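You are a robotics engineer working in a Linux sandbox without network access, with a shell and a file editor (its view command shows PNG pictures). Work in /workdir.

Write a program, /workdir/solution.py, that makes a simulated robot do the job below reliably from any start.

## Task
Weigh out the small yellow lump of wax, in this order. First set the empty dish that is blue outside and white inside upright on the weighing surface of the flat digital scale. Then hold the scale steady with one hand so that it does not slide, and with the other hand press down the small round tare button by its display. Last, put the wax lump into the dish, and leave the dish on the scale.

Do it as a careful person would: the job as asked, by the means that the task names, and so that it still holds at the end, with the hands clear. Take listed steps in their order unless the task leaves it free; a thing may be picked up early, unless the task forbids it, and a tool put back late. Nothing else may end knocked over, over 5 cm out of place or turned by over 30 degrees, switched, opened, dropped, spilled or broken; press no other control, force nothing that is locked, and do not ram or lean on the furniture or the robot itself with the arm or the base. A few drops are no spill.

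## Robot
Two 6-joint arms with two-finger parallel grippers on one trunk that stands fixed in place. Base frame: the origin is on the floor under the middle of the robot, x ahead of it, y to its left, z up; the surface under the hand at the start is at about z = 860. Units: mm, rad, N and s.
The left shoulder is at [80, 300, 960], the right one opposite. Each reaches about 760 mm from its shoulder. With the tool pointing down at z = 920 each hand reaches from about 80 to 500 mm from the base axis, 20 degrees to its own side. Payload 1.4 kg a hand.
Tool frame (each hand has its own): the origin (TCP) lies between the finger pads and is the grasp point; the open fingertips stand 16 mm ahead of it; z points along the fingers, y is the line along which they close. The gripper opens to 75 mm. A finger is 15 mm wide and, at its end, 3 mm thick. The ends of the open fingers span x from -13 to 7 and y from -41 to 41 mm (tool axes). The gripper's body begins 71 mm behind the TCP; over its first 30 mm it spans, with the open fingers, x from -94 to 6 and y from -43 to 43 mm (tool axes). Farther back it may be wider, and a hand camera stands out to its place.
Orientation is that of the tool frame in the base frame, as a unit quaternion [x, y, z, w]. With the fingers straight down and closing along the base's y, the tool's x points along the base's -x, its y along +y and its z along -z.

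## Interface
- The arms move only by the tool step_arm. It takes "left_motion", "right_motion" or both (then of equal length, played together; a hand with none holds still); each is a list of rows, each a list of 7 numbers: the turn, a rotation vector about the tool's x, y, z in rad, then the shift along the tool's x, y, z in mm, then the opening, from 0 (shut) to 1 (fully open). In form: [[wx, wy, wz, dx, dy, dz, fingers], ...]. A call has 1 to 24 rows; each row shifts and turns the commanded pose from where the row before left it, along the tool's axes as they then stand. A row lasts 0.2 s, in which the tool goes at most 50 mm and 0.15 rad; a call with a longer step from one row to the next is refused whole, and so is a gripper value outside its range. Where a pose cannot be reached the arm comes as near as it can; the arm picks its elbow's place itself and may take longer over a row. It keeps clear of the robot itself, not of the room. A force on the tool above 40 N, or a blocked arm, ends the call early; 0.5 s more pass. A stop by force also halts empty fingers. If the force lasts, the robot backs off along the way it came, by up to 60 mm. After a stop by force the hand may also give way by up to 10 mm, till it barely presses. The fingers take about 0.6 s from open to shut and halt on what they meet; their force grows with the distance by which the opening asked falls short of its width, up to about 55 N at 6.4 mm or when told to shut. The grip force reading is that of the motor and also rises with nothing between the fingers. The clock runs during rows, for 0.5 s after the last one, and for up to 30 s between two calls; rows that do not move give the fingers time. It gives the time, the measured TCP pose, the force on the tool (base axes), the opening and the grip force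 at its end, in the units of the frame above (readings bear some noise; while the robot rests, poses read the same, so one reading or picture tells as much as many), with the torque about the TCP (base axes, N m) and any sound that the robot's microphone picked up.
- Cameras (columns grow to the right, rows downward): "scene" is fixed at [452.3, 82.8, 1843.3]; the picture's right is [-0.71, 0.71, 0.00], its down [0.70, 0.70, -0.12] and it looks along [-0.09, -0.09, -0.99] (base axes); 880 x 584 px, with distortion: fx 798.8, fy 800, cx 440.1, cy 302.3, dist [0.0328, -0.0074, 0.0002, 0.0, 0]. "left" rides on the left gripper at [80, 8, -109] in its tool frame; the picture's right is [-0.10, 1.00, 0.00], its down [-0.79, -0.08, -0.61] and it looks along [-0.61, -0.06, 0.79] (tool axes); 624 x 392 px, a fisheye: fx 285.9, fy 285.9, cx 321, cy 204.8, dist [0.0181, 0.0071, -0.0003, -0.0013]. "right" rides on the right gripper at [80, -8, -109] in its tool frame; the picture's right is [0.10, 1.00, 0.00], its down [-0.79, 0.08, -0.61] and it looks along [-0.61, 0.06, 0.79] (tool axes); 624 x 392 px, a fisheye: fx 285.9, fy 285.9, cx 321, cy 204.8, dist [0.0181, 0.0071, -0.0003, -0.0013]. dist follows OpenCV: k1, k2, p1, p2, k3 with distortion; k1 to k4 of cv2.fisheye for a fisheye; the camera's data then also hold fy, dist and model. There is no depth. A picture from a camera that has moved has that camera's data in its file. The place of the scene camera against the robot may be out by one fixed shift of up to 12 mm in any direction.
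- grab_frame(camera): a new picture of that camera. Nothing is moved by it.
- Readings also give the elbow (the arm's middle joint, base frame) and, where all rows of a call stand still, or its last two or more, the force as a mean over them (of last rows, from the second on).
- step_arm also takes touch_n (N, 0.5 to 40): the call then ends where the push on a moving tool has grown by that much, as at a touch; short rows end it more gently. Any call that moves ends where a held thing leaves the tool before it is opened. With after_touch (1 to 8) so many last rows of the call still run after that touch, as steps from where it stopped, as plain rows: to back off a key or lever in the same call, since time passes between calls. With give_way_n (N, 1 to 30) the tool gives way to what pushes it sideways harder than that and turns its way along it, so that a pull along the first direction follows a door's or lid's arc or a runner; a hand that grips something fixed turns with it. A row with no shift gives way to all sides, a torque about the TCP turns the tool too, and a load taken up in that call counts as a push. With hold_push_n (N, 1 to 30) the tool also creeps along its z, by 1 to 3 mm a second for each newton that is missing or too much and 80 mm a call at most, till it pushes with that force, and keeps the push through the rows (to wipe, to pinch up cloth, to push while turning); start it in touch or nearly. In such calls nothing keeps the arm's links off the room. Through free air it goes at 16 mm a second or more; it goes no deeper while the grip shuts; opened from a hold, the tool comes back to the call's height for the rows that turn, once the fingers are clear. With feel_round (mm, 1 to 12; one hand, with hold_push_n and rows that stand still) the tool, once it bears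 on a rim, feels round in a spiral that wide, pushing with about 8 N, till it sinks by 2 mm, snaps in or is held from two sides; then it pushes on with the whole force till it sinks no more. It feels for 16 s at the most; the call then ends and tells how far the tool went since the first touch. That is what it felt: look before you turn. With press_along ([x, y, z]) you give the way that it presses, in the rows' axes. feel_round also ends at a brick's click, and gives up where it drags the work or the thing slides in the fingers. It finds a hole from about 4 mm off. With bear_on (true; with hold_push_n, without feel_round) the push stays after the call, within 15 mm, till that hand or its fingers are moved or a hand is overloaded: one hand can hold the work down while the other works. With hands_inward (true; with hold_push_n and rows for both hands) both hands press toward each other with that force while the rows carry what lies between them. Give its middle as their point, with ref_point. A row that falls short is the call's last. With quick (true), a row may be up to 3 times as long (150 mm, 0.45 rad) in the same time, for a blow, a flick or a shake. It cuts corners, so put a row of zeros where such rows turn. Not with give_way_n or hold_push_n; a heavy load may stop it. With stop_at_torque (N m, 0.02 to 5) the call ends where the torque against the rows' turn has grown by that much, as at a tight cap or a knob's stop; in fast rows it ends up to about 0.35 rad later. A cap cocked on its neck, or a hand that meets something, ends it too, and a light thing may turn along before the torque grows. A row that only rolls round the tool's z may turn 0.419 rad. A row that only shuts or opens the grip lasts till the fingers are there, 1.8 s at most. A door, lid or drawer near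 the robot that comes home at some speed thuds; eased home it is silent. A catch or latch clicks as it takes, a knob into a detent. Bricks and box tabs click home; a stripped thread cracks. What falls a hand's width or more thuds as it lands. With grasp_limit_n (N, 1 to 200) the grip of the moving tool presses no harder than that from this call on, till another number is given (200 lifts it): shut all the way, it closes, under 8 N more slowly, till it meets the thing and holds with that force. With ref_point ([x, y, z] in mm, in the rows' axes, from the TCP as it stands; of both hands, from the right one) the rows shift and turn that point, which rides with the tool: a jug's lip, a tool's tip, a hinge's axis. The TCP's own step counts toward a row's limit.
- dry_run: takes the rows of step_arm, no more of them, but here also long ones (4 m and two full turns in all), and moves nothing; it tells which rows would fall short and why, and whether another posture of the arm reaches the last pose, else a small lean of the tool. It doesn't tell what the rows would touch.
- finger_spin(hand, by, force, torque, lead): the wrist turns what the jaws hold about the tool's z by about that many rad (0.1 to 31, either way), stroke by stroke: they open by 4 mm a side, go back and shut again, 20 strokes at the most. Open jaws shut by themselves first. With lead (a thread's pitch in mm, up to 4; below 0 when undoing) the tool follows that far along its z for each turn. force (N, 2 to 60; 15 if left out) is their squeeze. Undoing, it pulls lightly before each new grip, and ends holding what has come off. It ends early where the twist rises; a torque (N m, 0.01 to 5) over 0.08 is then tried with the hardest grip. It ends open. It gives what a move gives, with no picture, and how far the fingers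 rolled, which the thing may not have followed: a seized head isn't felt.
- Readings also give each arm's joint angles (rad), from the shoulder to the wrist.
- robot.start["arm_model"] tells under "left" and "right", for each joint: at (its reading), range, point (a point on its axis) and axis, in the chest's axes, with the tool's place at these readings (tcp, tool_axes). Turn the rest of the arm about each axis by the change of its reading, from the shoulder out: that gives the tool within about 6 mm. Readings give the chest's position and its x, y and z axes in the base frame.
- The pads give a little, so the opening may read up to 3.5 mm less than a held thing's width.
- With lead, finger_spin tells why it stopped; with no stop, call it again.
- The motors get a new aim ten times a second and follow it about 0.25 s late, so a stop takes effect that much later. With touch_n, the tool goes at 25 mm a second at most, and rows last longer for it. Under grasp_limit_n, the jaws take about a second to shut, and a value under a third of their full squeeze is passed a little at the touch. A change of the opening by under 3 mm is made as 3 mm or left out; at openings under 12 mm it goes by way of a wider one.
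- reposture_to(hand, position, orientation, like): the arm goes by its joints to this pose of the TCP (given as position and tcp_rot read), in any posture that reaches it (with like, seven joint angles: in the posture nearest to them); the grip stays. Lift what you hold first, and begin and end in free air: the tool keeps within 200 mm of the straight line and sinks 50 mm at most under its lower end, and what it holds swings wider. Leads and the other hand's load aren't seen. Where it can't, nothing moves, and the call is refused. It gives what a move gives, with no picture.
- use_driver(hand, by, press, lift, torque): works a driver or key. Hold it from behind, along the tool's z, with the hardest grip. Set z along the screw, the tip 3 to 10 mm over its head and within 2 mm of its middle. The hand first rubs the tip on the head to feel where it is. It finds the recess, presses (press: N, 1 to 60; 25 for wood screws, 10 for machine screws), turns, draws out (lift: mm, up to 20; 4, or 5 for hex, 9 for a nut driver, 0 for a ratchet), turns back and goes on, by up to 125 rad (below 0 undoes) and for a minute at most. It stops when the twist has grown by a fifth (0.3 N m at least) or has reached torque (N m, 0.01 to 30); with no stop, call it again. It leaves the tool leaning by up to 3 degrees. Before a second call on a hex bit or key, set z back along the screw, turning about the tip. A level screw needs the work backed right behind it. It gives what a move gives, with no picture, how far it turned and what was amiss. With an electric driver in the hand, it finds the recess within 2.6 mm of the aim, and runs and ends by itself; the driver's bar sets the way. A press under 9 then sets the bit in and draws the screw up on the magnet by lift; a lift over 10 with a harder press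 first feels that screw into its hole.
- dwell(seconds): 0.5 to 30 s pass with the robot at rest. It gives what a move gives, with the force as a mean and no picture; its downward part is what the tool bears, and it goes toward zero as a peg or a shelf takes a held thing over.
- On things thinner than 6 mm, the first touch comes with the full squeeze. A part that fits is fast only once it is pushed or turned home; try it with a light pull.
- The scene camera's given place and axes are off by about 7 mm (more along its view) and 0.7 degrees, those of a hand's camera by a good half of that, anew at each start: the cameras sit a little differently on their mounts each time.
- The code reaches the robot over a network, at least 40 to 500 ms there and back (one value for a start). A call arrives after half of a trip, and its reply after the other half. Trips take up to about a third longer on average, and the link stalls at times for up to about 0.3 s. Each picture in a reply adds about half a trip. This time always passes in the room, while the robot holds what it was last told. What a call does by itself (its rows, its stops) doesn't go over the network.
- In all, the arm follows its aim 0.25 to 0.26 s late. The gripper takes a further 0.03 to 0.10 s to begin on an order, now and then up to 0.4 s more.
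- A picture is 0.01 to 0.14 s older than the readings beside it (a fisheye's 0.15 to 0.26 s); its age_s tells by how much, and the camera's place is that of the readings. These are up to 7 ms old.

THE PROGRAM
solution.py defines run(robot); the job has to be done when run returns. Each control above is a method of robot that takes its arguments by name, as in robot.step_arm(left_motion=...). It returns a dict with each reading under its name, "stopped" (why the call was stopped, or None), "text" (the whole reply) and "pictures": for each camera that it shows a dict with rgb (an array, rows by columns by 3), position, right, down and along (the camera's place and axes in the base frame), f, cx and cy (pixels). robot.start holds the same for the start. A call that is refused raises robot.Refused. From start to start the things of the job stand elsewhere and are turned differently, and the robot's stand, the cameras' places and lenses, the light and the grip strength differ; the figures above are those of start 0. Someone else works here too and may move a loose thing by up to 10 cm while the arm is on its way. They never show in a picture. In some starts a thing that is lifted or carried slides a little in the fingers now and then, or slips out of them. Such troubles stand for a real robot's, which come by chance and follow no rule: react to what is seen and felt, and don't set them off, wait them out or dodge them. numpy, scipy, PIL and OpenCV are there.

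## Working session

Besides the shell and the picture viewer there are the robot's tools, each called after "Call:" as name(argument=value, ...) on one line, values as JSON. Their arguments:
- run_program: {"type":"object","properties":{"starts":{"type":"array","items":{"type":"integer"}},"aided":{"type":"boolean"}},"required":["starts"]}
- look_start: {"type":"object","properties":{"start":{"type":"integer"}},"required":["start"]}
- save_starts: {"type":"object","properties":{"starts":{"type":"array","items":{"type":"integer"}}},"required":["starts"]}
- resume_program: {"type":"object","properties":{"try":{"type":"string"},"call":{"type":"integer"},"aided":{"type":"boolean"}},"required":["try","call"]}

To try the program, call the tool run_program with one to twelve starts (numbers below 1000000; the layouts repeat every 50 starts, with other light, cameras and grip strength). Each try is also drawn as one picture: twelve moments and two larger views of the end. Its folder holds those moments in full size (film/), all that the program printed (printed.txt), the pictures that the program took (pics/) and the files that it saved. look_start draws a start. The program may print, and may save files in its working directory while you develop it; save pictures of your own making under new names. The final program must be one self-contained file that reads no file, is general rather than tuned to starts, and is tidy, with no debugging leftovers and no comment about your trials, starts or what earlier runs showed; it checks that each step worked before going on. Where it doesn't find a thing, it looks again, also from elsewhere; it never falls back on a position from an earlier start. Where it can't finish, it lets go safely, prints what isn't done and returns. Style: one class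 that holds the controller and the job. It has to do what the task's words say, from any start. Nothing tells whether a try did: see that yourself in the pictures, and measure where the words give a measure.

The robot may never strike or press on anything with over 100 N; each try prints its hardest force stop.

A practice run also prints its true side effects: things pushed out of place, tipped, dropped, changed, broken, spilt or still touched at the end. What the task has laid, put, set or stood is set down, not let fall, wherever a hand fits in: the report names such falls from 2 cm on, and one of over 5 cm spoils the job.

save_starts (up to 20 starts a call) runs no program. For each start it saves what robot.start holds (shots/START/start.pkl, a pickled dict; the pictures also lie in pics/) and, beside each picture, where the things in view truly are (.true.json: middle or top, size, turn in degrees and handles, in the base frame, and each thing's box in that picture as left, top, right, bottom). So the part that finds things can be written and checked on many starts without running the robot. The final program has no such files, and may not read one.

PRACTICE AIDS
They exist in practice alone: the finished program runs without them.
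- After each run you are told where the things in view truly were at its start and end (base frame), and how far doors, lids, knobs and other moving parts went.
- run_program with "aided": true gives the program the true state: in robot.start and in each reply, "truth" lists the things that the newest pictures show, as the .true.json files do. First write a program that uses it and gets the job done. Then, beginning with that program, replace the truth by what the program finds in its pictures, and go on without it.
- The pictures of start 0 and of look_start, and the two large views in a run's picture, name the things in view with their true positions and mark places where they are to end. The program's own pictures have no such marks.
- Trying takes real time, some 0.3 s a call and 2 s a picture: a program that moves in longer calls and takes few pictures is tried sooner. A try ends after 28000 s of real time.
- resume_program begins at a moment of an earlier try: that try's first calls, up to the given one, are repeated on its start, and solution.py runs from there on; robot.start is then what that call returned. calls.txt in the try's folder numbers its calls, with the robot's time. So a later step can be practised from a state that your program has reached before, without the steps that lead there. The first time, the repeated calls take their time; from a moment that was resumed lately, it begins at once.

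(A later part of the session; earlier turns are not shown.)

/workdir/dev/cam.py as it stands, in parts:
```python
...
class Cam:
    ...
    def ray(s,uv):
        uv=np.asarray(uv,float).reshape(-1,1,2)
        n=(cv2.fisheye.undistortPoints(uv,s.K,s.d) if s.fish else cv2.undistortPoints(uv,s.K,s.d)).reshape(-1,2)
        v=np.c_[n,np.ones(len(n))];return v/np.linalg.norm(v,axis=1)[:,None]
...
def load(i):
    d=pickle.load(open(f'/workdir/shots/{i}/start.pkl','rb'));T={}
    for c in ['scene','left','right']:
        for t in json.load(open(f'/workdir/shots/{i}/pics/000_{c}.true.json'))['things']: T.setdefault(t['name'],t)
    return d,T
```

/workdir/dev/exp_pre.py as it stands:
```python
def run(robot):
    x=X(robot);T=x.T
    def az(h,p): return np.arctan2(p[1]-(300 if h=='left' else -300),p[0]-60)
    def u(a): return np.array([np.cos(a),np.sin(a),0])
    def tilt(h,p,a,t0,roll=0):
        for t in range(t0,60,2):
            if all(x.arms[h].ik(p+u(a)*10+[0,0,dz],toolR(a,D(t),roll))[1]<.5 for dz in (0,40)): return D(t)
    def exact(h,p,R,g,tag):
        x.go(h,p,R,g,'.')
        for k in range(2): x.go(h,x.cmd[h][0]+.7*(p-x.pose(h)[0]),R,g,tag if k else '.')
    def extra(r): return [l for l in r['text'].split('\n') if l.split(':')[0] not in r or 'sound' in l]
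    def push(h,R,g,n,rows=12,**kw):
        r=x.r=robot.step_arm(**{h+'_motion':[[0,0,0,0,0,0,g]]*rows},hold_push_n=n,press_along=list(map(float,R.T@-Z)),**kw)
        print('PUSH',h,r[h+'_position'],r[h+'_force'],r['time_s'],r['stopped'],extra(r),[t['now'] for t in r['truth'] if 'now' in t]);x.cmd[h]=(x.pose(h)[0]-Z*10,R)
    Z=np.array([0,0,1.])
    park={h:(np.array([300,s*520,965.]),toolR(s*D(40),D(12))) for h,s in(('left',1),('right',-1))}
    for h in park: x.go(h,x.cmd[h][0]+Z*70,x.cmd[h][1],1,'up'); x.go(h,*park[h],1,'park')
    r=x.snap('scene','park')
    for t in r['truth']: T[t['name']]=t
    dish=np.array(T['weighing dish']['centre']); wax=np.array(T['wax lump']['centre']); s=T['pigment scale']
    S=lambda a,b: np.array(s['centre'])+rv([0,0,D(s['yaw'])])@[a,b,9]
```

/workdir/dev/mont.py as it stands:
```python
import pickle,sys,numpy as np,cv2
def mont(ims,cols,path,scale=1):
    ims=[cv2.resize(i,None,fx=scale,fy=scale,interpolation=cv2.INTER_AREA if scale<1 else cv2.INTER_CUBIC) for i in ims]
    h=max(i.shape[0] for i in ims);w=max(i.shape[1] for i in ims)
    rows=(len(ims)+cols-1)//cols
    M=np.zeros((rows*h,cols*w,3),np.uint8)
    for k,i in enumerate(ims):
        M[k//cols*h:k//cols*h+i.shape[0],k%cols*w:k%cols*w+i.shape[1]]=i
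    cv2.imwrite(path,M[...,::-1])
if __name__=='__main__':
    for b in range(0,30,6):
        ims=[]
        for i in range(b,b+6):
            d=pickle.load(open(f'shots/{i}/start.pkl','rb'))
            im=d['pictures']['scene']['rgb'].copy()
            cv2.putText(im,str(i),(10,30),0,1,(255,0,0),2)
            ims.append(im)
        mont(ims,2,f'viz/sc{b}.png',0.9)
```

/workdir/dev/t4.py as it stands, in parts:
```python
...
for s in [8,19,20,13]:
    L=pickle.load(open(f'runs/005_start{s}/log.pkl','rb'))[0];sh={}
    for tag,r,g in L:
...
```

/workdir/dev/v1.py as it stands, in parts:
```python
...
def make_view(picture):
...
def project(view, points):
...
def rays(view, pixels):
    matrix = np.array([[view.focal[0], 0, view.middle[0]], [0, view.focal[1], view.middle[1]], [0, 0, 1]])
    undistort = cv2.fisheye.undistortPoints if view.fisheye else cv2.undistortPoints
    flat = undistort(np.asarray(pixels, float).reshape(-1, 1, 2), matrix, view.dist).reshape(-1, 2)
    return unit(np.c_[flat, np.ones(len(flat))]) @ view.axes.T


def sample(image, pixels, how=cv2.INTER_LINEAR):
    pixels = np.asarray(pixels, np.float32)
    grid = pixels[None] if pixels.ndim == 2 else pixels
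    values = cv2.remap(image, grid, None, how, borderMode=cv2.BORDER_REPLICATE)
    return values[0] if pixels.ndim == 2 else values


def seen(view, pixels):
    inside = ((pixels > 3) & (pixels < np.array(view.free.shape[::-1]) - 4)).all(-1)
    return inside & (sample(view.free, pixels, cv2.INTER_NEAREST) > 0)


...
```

View /workdir/viz/a.png

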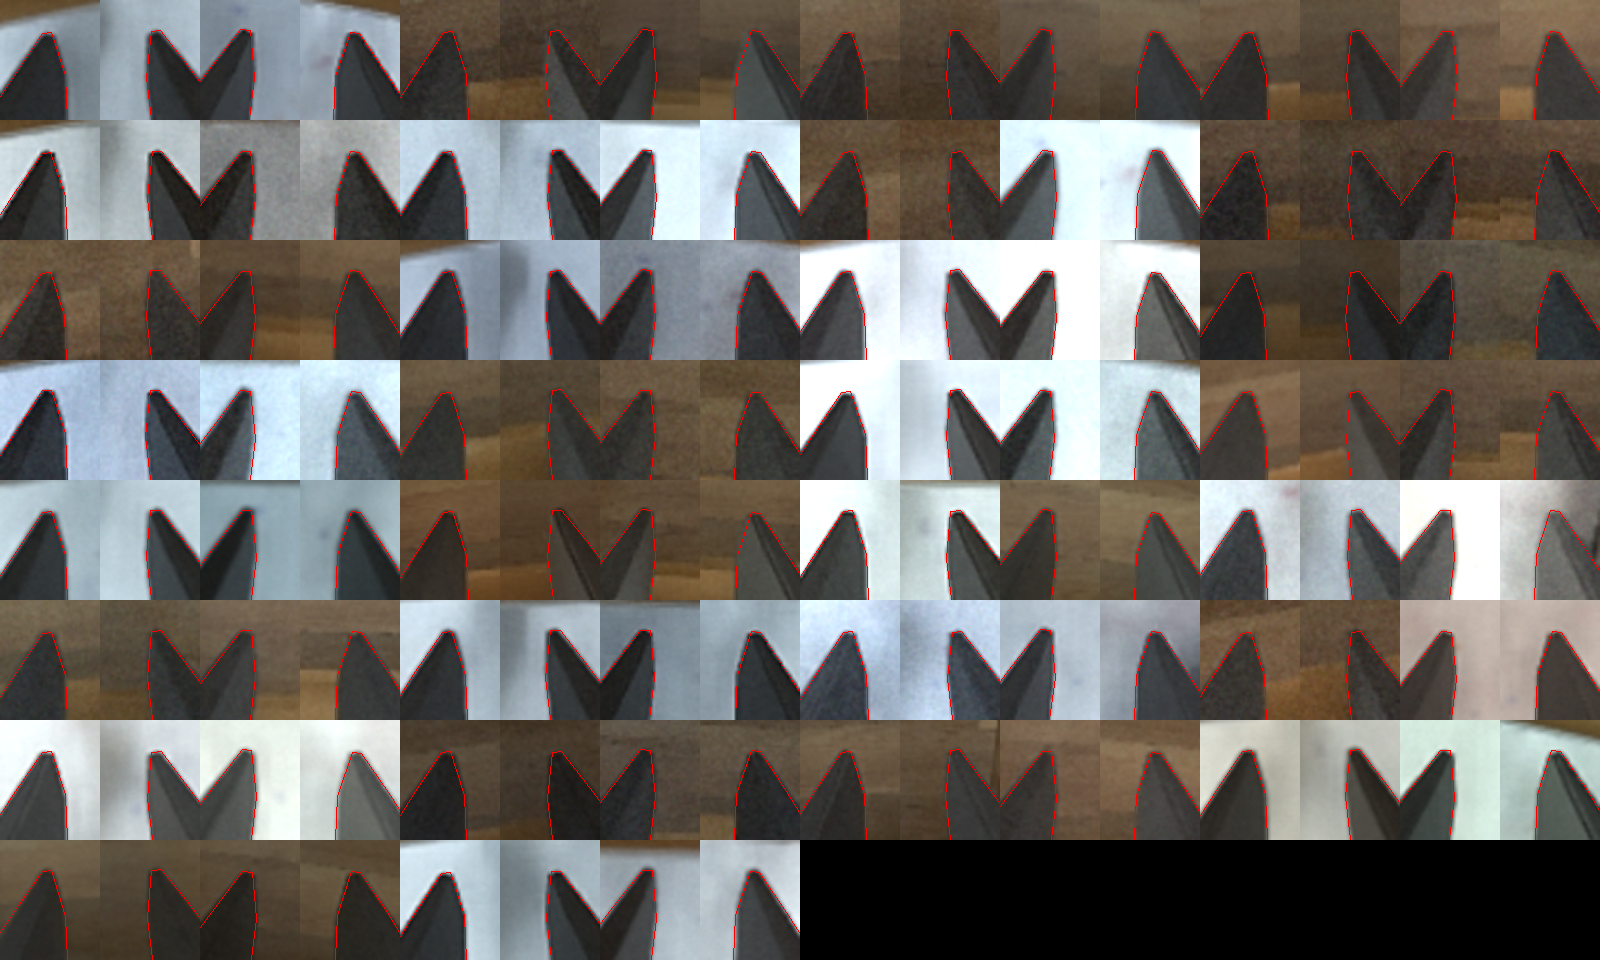

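```bash
cd /workdir; cat > dev/t8.py <<'E'
import sys,time,pickle;sys.path.insert(0,'dev')
from v1 import *
from cam import load
from mont import mont
np.set_printoptions(precision=2,suppress=True,linewidth=200)
def yellow_blobs(view,z):
    log=np.log(cv2.GaussianBlur(view.rgb.astype(np.float32),(0,0),0.8)+12)
    light=log.mean(2)
    grey=(np.ptp(log,axis=2)<0.4)&(light>np.percentile(light,60))&(view.rgb.max(2)<250)
    r,g,b=cv2.split(log-np.median(log[grey],0))
    yellow=np.minimum(r,g+0.05)-b
    mask=(yellow>0.3)&(r-g<0.45*(r-b))&(light>np.log(40))
    labels,n=ndimage.label(mask);out=[]
    for k,box in enumerate(ndimage.find_objects(labels),1):
        rows,cols=np.nonzero(labels[box]==k);rows=rows+box[0].start;cols=cols+box[1].start
        if len(rows)<20: continue
        px=np.c_[cols,rows];ray=rays(view,px.mean(0))[0]
        if ray[2]>-0.2: continue
        dist=(z-view.at[2])/ray[2];at=view.at+ray*dist
        size=4*np.sqrt(np.linalg.eigvalsh(np.cov(px.T)))*dist/view.focal[0]
        if size[0]<7 or size[1]>35: continue
        rad=np.sqrt(len(rows)/np.pi);a=np.linspace(0,6.28,24);ring=px.mean(0)+2*rad*np.c_[np.cos(a),np.sin(a)]
        out.append(SimpleNamespace(at=at,size=size,px=px.mean(0),rad=rad,fill=len(rows)*(dist/view.focal[0])**2/(np.pi/4*size.prod()),
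          y=np.median(yellow[rows,cols]),hue=np.median((r-g)[rows,cols]/(r-b)[rows,cols]),lum=np.median(g[rows,cols]),ring=np.percentile(sample(r-b,ring),75)))
    return out
if __name__=='__main__':
  P=[]
  for i in range(30):
    d,T=load(i)
    for c in('scene','right'): P.append((f'{i}{c[0]}',d['pictures'][c],T.get('wax lump')))
  for s in[8,19,20,13]:
    for tag,r,g in pickle.load(open(f'runs/005_start{s}/log.pkl','rb'))[0]:
        if tag=='park': w={t['name']:t for t in g['truth']}['wax lump']
        if tag in('park','w0','w1','w2','b0','p0'): P.append((f'{s}{tag}',list(g['pictures'].values())[0],w))
  good=[];bad=[];miss=[]
  for name,pic,w in P:
    v=make_view(pic);found=False
    if w is not None: uv=project(v,np.array(w['centre']))
    for b in yellow_blobs(v,865):
        if not(300<b.at[0]<900 and abs(b.at[1])<650): continue
        ok=w is not None and np.linalg.norm(b.px-uv)<(18 if not v.fisheye else 45)
        im=cv2.resize(cv2.getRectSubPix(v.rgb,(int(6*b.rad),)*2,tuple(b.px)),(90,90),interpolation=cv2.INTER_CUBIC);cv2.putText(im,name,(2,12),0,.45,(255,0,0),1)
        (good if ok else bad).append((im,[*b.size,b.fill,b.y,b.hue,b.lum,b.ring],name,b.at));found|=ok
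    if not found and w is not None and seen(v,uv[None])[0]:
        im=cv2.resize(cv2.getRectSubPix(v.rgb,(60,60),tuple(uv)),(90,90));cv2.putText(im,'X'+name,(2,12),0,.45,(0,0,255),1);miss.append(im)
  G=np.array([g[1] for g in good]);print(len(G));print(np.percentile(G,[0,5,50,95,100],axis=0))
  for b in bad[:60]: print(b[2],np.array(b[1]),b[3][:2].round())
  mont([g[0] for g in good]+miss+[b[0] for b in bad],17,'viz/a.png',1)
E
python3 dev/t8.py
```

```text
60
[[ 7.32  9.99  0.89  0.35 -0.09 -0.92 -0.1 ]
 [ 7.82 12.25  0.94  0.37  0.07 -0.55 -0.02]
 [13.67 16.41  0.98  0.44  0.13 -0.25  0.01]
 [16.56 18.45  0.99  0.49  0.16 -0.1   0.04]
 [16.76 19.42  0.99  0.5   0.17  0.06  0.1 ]]
0s [12.33 19.88  0.42  0.31  0.43 -0.86  0.44] [399. 202.]
0s [11.07 17.88  0.68  0.31  0.44 -0.91  0.44] [402. 219.]
0s [ 7.02  8.02  0.94  0.31  0.43 -0.85  0.44] [392. 245.]
0s [ 9.95 13.89  0.62  0.31  0.44 -0.58  0.45] [334. 327.]
0s [10.66 22.14  0.5   0.31  0.44 -0.58  0.48] [344. 440.]
0s [10.43 12.69  0.77  0.31  0.44 -0.55  0.47] [316. 486.]
0r [ 8.98 14.18  0.71  0.32  0.44 -1.08  0.37] [ 335. -291.]
0r [ 8.74 15.39  0.6   0.31  0.44 -0.79  0.49] [ 352. -184.]
0r [ 7.81 10.77  0.64  0.32  0.44 -0.84  0.49] [ 365. -184.]
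0r [11.01 30.29  0.92  0.38  0.44 -0.61  0.19] [ 632. -638.]
1s [ 7.54 15.81  0.68  0.31  0.43 -0.66  0.46] [422. 240.]
1s [ 8.38 28.98  0.72  0.31  0.44 -0.67  0.46] [410. 186.]
1s [ 8.12 11.58  0.9   0.31  0.43 -0.61  0.47] [353.  86.]
1s [11.6  25.27  0.51  0.3   0.43 -0.66  0.44] [396. 100.]
1s [ 7.46 14.69  0.58  0.3   0.43 -0.55  0.44] [330.  62.]
1s [ 8.72 10.79  0.72  0.3   0.42 -0.62  0.44] [386.  71.]
1s [ 9.36 15.63  0.64  0.3   0.42 -0.65  0.44] [398.  65.]
1s [ 7.14 14.95  0.71  0.3   0.44 -0.67  0.45] [409.  52.]
1s [13.03 20.35  0.51  0.31  0.43 -0.7   0.45] [410.  14.]
1s [ 7.22  8.83  0.92  0.38  0.42 -0.99  0.24] [473. -78.]
1s [ 7.96 10.19  0.97  0.4   0.43 -0.96  0.32] [526. -53.]
1s [18.6  22.85  0.89  0.43  0.42 -0.96  0.03] [ 471. -141.]
1r [ 8.48 14.76  0.96  0.37  0.36 -0.45  0.02] [ 474. -136.]
1r [ 7.94 18.98  0.96  0.34  0.36 -0.48  0.13] [ 640. -581.]
2s [ 7.64  9.22  0.82  0.4   0.44 -1.13  0.38] [ 430. -443.]
2s [ 8.08 12.39  0.9   0.4   0.44 -0.85  0.38] [ 607. -142.]
2r [10.35 13.31  0.92  0.31 -0.06  0.12  0.25] [ 826. -619.]
3s [14.65 18.51  0.97  0.46  0.41 -1.37  0.08] [ 440. -305.]
3s [ 7.54 17.17  0.94  0.34  0.43 -1.15  0.31] [ 444. -249.]
3s [14.04 20.13  0.89  0.44  0.42 -1.03  0.07] [ 514. -129.]
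3r [ 8.51  9.77  0.71  0.31  0.34 -0.89  0.36] [ 341. -253.]
4s [ 9.21 11.12  0.75  0.3   0.45 -0.5   0.47] [302. 349.]
4s [ 8.13 23.87  0.72  0.3   0.45 -0.5   0.47] [308. 327.]
4s [13.86 33.64  0.62  0.31  0.45 -0.54  0.46] [332. 289.]
4s [13.89 20.85  0.87  0.43  0.42 -0.98  0.1 ] [453. -88.]
4r [12.86 16.75  0.47  0.31  0.43 -0.76  0.46] [ 314. -244.]
4r [ 8.78 16.94  0.57  0.32  0.42 -0.91  0.49] [ 338. -197.]
4r [ 7.28 13.74  0.44  0.32  0.43 -0.91  0.51] [ 350. -194.]
5s [ 7.38 16.81  0.92  0.36  0.43 -0.82  0.12] [ 440. -203.]
6s [10.27 12.67  0.67  0.31  0.43 -1.01  0.46] [310. 311.]
6s [ 7.97 14.27  0.57  0.34  0.44 -1.08  0.51] [356. 183.]
6s [11.46 17.61  0.73  0.32  0.44 -1.06  0.5 ] [335. 184.]
6r [ 9.08 14.36  0.88  0.32  0.42 -0.96  0.34] [ 324. -291.]
6r [ 7.04 14.37  0.53  0.32  0.44 -0.82  0.45] [ 329. -199.]
6r [11.56 31.48  0.58  0.32  0.44 -0.75  0.47] [ 342. -186.]
6r [ 8.53 14.67  0.62  0.31  0.44 -0.66  0.47] [366. -86.]
6r [ 7.26 10.7   0.95  0.38  0.44 -0.63  0.3 ] [433. -68.]
7s [10.68 23.63  0.9   0.62  0.37 -0.6   0.46] [ 886. -102.]
7s [20.11 28.5   0.89  0.45  0.41 -1.46  0.41] [ 416. -434.]
7s [ 8.74 12.16  0.92  0.35  0.42 -1.01  0.24] [ 422. -307.]
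7s [15.03 21.09  0.74  0.31  0.42 -1.13  0.46] [ 406. -129.]
7s [ 7.28 12.05  0.71  0.3   0.43 -1.13  0.44] [399. -87.]
7s [12.96 16.45  0.68  0.31  0.43 -1.1   0.46] [403. -56.]
7s [11.13 18.73  0.71  0.34  0.44 -1.23  0.43] [353.  91.]
7s [ 9.4  12.16  0.53  0.32  0.44 -1.13  0.49] [415. 215.]
7s [ 9.17 10.95  0.68  0.32  0.43 -1.17  0.5 ] [323. 149.]
7s [ 7.28 12.63  0.55  0.32  0.44 -1.23  0.5 ] [390. 236.]
7s [ 7.84 17.96  0.39  0.35  0.44 -1.25  0.55] [401. 302.]
7s [ 7.86 21.63  0.59  0.33  0.44 -1.14  0.51] [333. 313.]
7r [ 8.42 18.72  0.92  0.34  0.43 -0.37  0.24] [ 648. -578.]
```

View /workdir/viz/a.png

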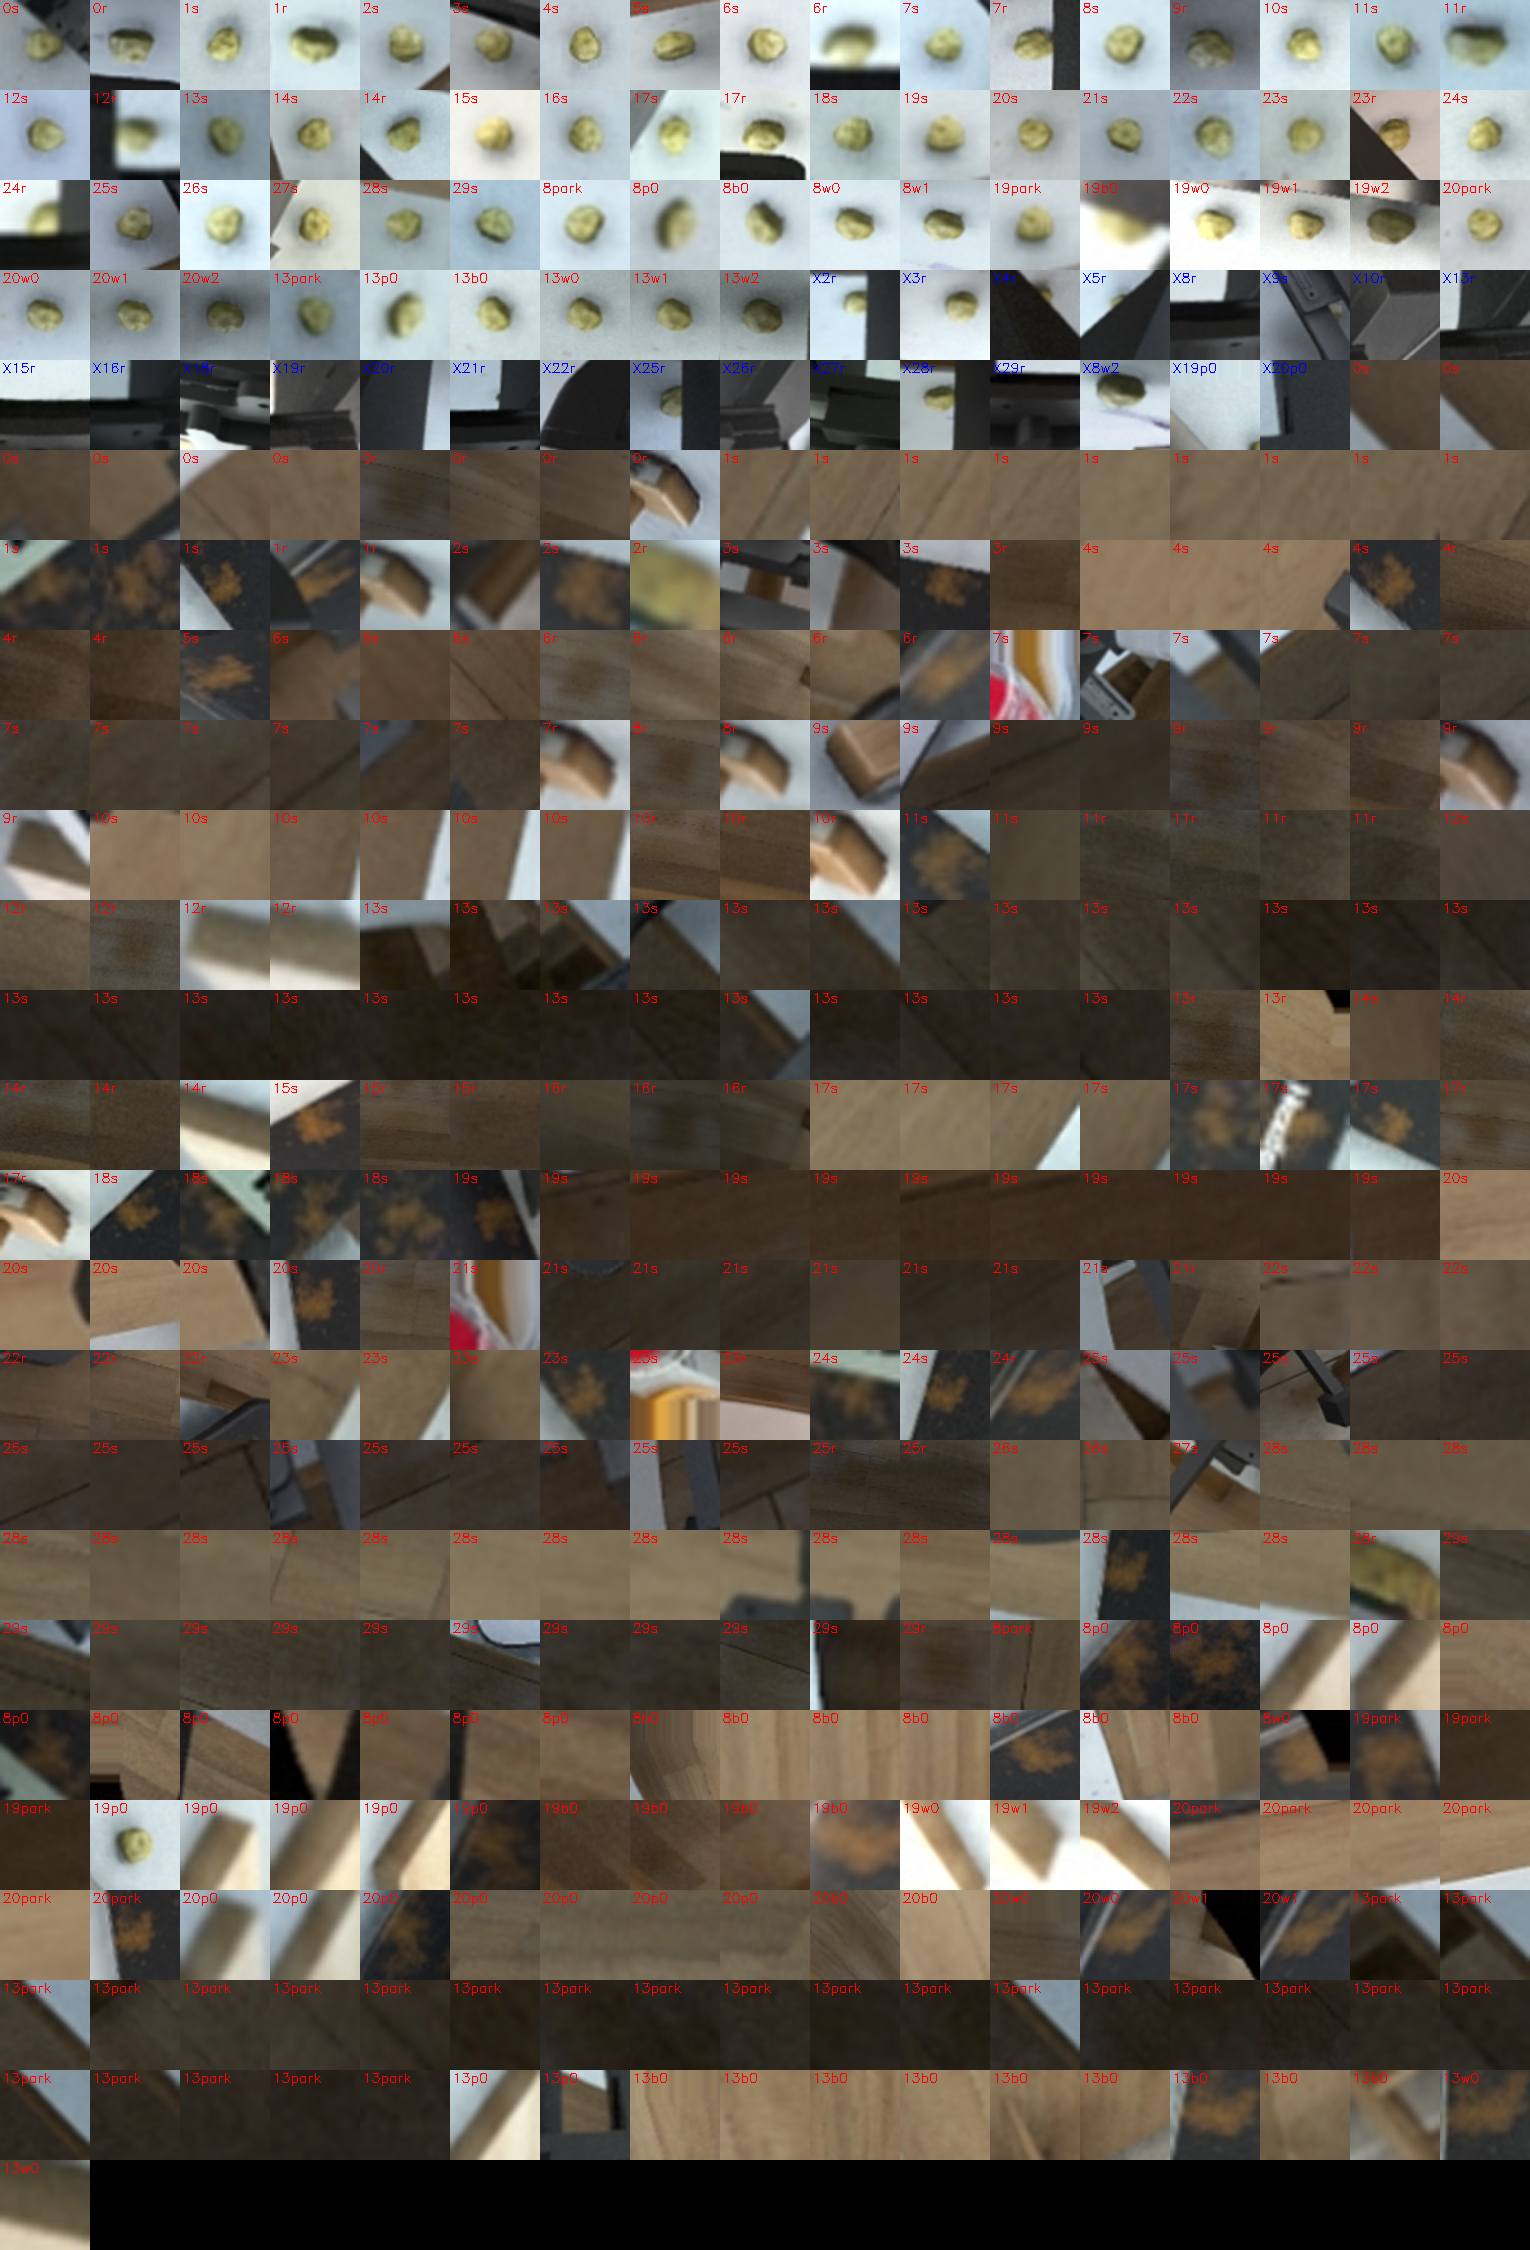

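```bash
cd /workdir; python3 - <<'E'
s=open('dev/t8.py').read()
s=s.replace("mask=(yellow>0.3)&(r-g<0.45*(r-b))&(light>np.log(40))","mask=ndimage.binary_fill_holes((yellow>0.2)&(r-g<0.3*(r-b))&(g-r<0.3*(r-b)))")
s=s.replace("ok=w is not None","if b.ring>.2 or b.hue>.24 or b.y<.27: continue\n        ok=w is not None")
s=s.replace("out.append(SimpleNamespace(","out.append(SimpleNamespace(mask=labels==k,")
s=s.replace("im=cv2.resize(cv2.getRectSubPix(v.rgb,(int(6*b.rad),)*2,tuple(b.px)),(90,90),interpolation=cv2.INTER_CUBIC);","im=cv2.resize(cv2.getRectSubPix(v.rgb,(int(4*b.rad),)*2,tuple(b.px)),(90,90),interpolation=cv2.INTER_CUBIC);im[cv2.Canny(cv2.resize(cv2.getRectSubPix(b.mask.astype(np.uint8)*255,(int(4*b.rad),)*2,tuple(b.px)),(90,90))//128*255,100,200)>0]=(255,0,0);")
s=s.replace("+miss+","+")
open('dev/t8.py','w').write(s)
E
python3 dev/t8.py
```

```text
63
[[ 7.08  8.95  0.86  0.27 -0.22 -1.03 -0.1 ]
 [ 9.39 13.31  0.95  0.32  0.05 -0.77 -0.03]
 [15.48 17.85  0.99  0.41  0.13 -0.24  0.  ]
 [17.6  20.2   0.99  0.46  0.16 -0.1   0.04]
 [18.08 21.72  1.    0.48  0.17  0.12  0.05]]
19p0 [16.74 17.5   0.99  0.4   0.15 -0.22 -0.01] [ 589. -237.]
```

View /workdir/viz/a.png

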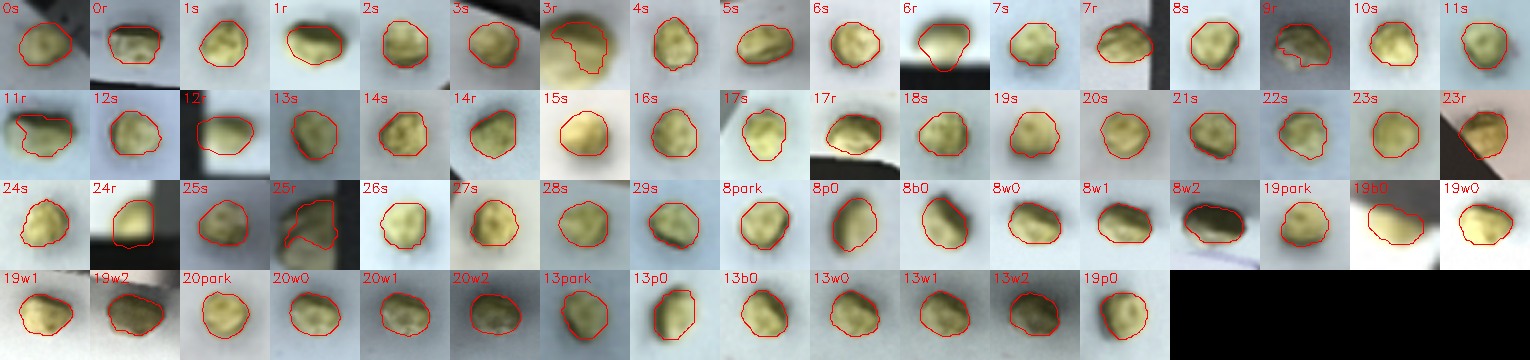

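```bash
cd /workdir; python3 - <<'E'
import sys;sys.path.insert(0,'dev')
from cam import load
import numpy as np,collections
np.set_printoptions(precision=0,suppress=True,linewidth=200)
A=collections.defaultdict(list);rows=[]
for i in range(30):
    d,T=load(i)
    for n,t in T.items():
        if 'centre' in t: A[n].append([*t['centre'][:2],t['centre'][2]+t['size'][2]/2-860,max(t['size'][:2])])
    s=T['pigment scale'];y=np.radians(s['yaw']);R=np.array([[np.cos(y),-np.sin(y)],[np.sin(y),np.cos(y)]]);S=lambda a,b:s['centre'][:2]+R@[a,b]
    L=np.array([60,300]);Rr=np.array([60,-300]);n=np.linalg.norm
    rows.append([n(T['weighing dish']['centre'][:2]-L),n(S(0,18)-L),n(S(-57,-82)-L),n(S(55,-86)-Rr),n(S(0,18)-Rr),n(T['wax lump']['centre'][:2]-Rr) if 'wax lump' in T else 400])
print(np.sort(rows,0)[[0,3,15,26,28,29]])
for n,v in A.items():
    v=np.array(v);print(n,len(v),'x',v[:,0].min(),v[:,0].max(),'y',v[:,1].min(),v[:,1].max(),'h',v[:,2].max(),'size',v[:,3].max())
E
ls runs/006_start8/pics | head -30; cat dev/t2.py
```

```text
000_left.json
000_left.png
000_right.json
000_right.png
000_scene.json
000_scene.png
006_scene.json
006_scene.png
015_left.json
015_left.png
018_left.json
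018_left.png
020_left.json
020_left.png
022_left.json
022_left.png
023_scene.json
023_scene.png
025_left.json
025_left.png
027_left.json
027_left.png
030_scene.json
030_scene.png
032_left.json
032_left.png
038_left.json
038_left.png
039_scene.json
039_scene.png
import sys,time;sys.path.insert(0,'dev')
from v1 import *
from cam import load
from mont import mont
np.set_printoptions(precision=1,suppress=True,linewidth=200)
acc=[]
for i in range(30):
    d,T=load(i);v=make_view(d['pictures']['scene']);t0=time.time()
    c=sweep(v,SCALE,878.,np.radians(np.arange(-180,180,4.)),2);t1=time.time()
    f=fit(v,SCALE,c[0][0],c[0][1],[3,3,5,.01,.01,.03]);t2=time.time()
    s=T['pigment scale'];e=f.at-s['centre']-9*UP
    c2=sweep(v,DISH,890.,[0.],2)
    g=fit(v,DISH,c2[0][0],0,[3,3,5,.01,.01,0],tries=1)
    print(i,'scale %.2f %.2f'%(c[0][2],c[1][2]),e,'%.1f'%(np.degrees(f.yaw)-s['yaw']),np.array(list(f.share.values())),'dish',np.array([k[2]*10 for k in c2]),g.at-T['weighing dish']['centre']-15*UP-e,'%.2f'%g.share['outline'],'%.1f %.1f'%(t1-t0,t2-t1))
    X,Y=np.meshgrid(np.arange(-100,100,.25),np.arange(125,-125,-.25));P=np.stack([X,Y,0*X],-1)@turn(f.yaw*UP).T+f.at
    P=f.pivot+(P-f.pivot)@f.lean.T
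    if i!=5: acc.append(sample(v.rgb,project(v,P),cv2.INTER_CUBIC))
np.save('viz/avg.npy',np.median(acc,0))Traceback (most recent call last):
  File "<stdin>", line 9, in <module>
KeyError: 'size'
```

```bash
cd /workdir; python3 - <<'E'
import sys;sys.path.insert(0,'dev')
from cam import load
import numpy as np,collections
np.set_printoptions(precision=0,suppress=True,linewidth=200)
A=collections.defaultdict(list);rows=[]
for i in range(30):
    d,T=load(i)
    for n,t in T.items():
        if 'centre' in t and 'size' in t: A[n].append([*t['centre'][:2],t['centre'][2]+t['size'][2]/2-860,max(t['size'][:2])])
    s=T['pigment scale'];y=np.radians(s['yaw']);R=np.array([[np.cos(y),-np.sin(y)],[np.sin(y),np.cos(y)]]);S=lambda a,b:s['centre'][:2]+R@[a,b]
    L=np.array([60,300]);Rr=np.array([60,-300]);n=np.linalg.norm
    rows.append([n(T['weighing dish']['centre'][:2]-L),n(S(0,18)-L),n(S(-57,-82)-L),n(S(55,-86)-Rr),n(S(0,18)-Rr),n(T['wax lump']['centre'][:2]-Rr) if 'wax lump' in T else 400])
print(np.sort(rows,0)[[0,3,15,26,28,29]])
for n,v in A.items():
    v=np.array(v);print(n,len(v),'x',v[:,0].min(),v[:,0].max(),'y',v[:,1].min(),v[:,1].max(),'h',v[:,2].max(),'size',v[:,3].max())
print([ {k:v for k,v in t.items() if k!='box'} for t in T.values() if 'scale' in t['name']])
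E
```

```text
[[381. 541. 426. 307. 421. 364.]
 [433. 560. 451. 373. 477. 398.]
 [499. 620. 510. 440. 553. 480.]
 [618. 655. 556. 495. 594. 553.]
 [634. 672. 565. 524. 637. 582.]
 [701. 683. 569. 525. 640. 620.]]
weighing dish 30 x 417.0 722.0 y 44.0 284.0 h 30.0 size 85.0
pigment scale 30 x 441.0 616.0 y -186.0 11.0 h 18.0 size 220.0
wax lump 30 x 413.0 671.0 y -407.0 -157.0 h 10.0 size 18.0
pigment spoon 25 x 700.0 800.0 y 225.0 325.0 h 14.0 size 140.0
batch stamp 16 x 580.0 680.0 y -670.0 -620.0 h 78.0 size 62.0
birch painting panel 18 x 730.0 830.0 y -520.0 -420.0 h 18.0 size 180.0
navy jar lid 15 x 734.0 784.0 y 81.0 181.0 h 10.0 size 64.0
granite grinding slab 21 x 715.0 815.0 y 385.0 485.0 h 20.0 size 200.0
red-stained jar lid 9 x 697.0 747.0 y -37.0 63.0 h 10.0 size 70.0
pencil 18 x 721.0 821.0 y -192.0 -92.0 h 6.0 size 172.0
porcelain muller 16 x 635.0 735.0 y 560.0 660.0 h 102.0 size 60.0
red pigment jar 12 x 732.0 782.0 y -133.0 -83.0 h 114.5 size 83.0
mortar 6 x 536.0 586.0 y 710.0 810.0 h 90.0 size 130.0
pestle 2 x 507.0 557.0 y 779.0 829.0 h 113.5 size 151.0
ochre pigment jar 4 x 794.0 794.0 y -178.0 -128.0 h 116.0 size 67.0
[{'name': 'pigment scale pan', 'top': [534.0, -100.0, 878.0], 'size': [146.0, 140.0], 'yaw': -69.0}, {'name': 'pigment scale', 'centre': [517.0, -107.0, 869.0], 'size': [170.0, 220.0, 18.0], 'yaw': -69.0, 'tilt': 0, 'foot_top_z': [860.0, 878.0]}, {'name': 'pigment scale tare button', 'centre': [457.0, -189.0, 879.0], 'handles': [[457.0, -189.0, 881.0]], 'moves': 'slides', 'axis': [0.0, 0.0, -1.0], 'now': -0.0, 'shut_open': [0.0, 2.0]}]
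```

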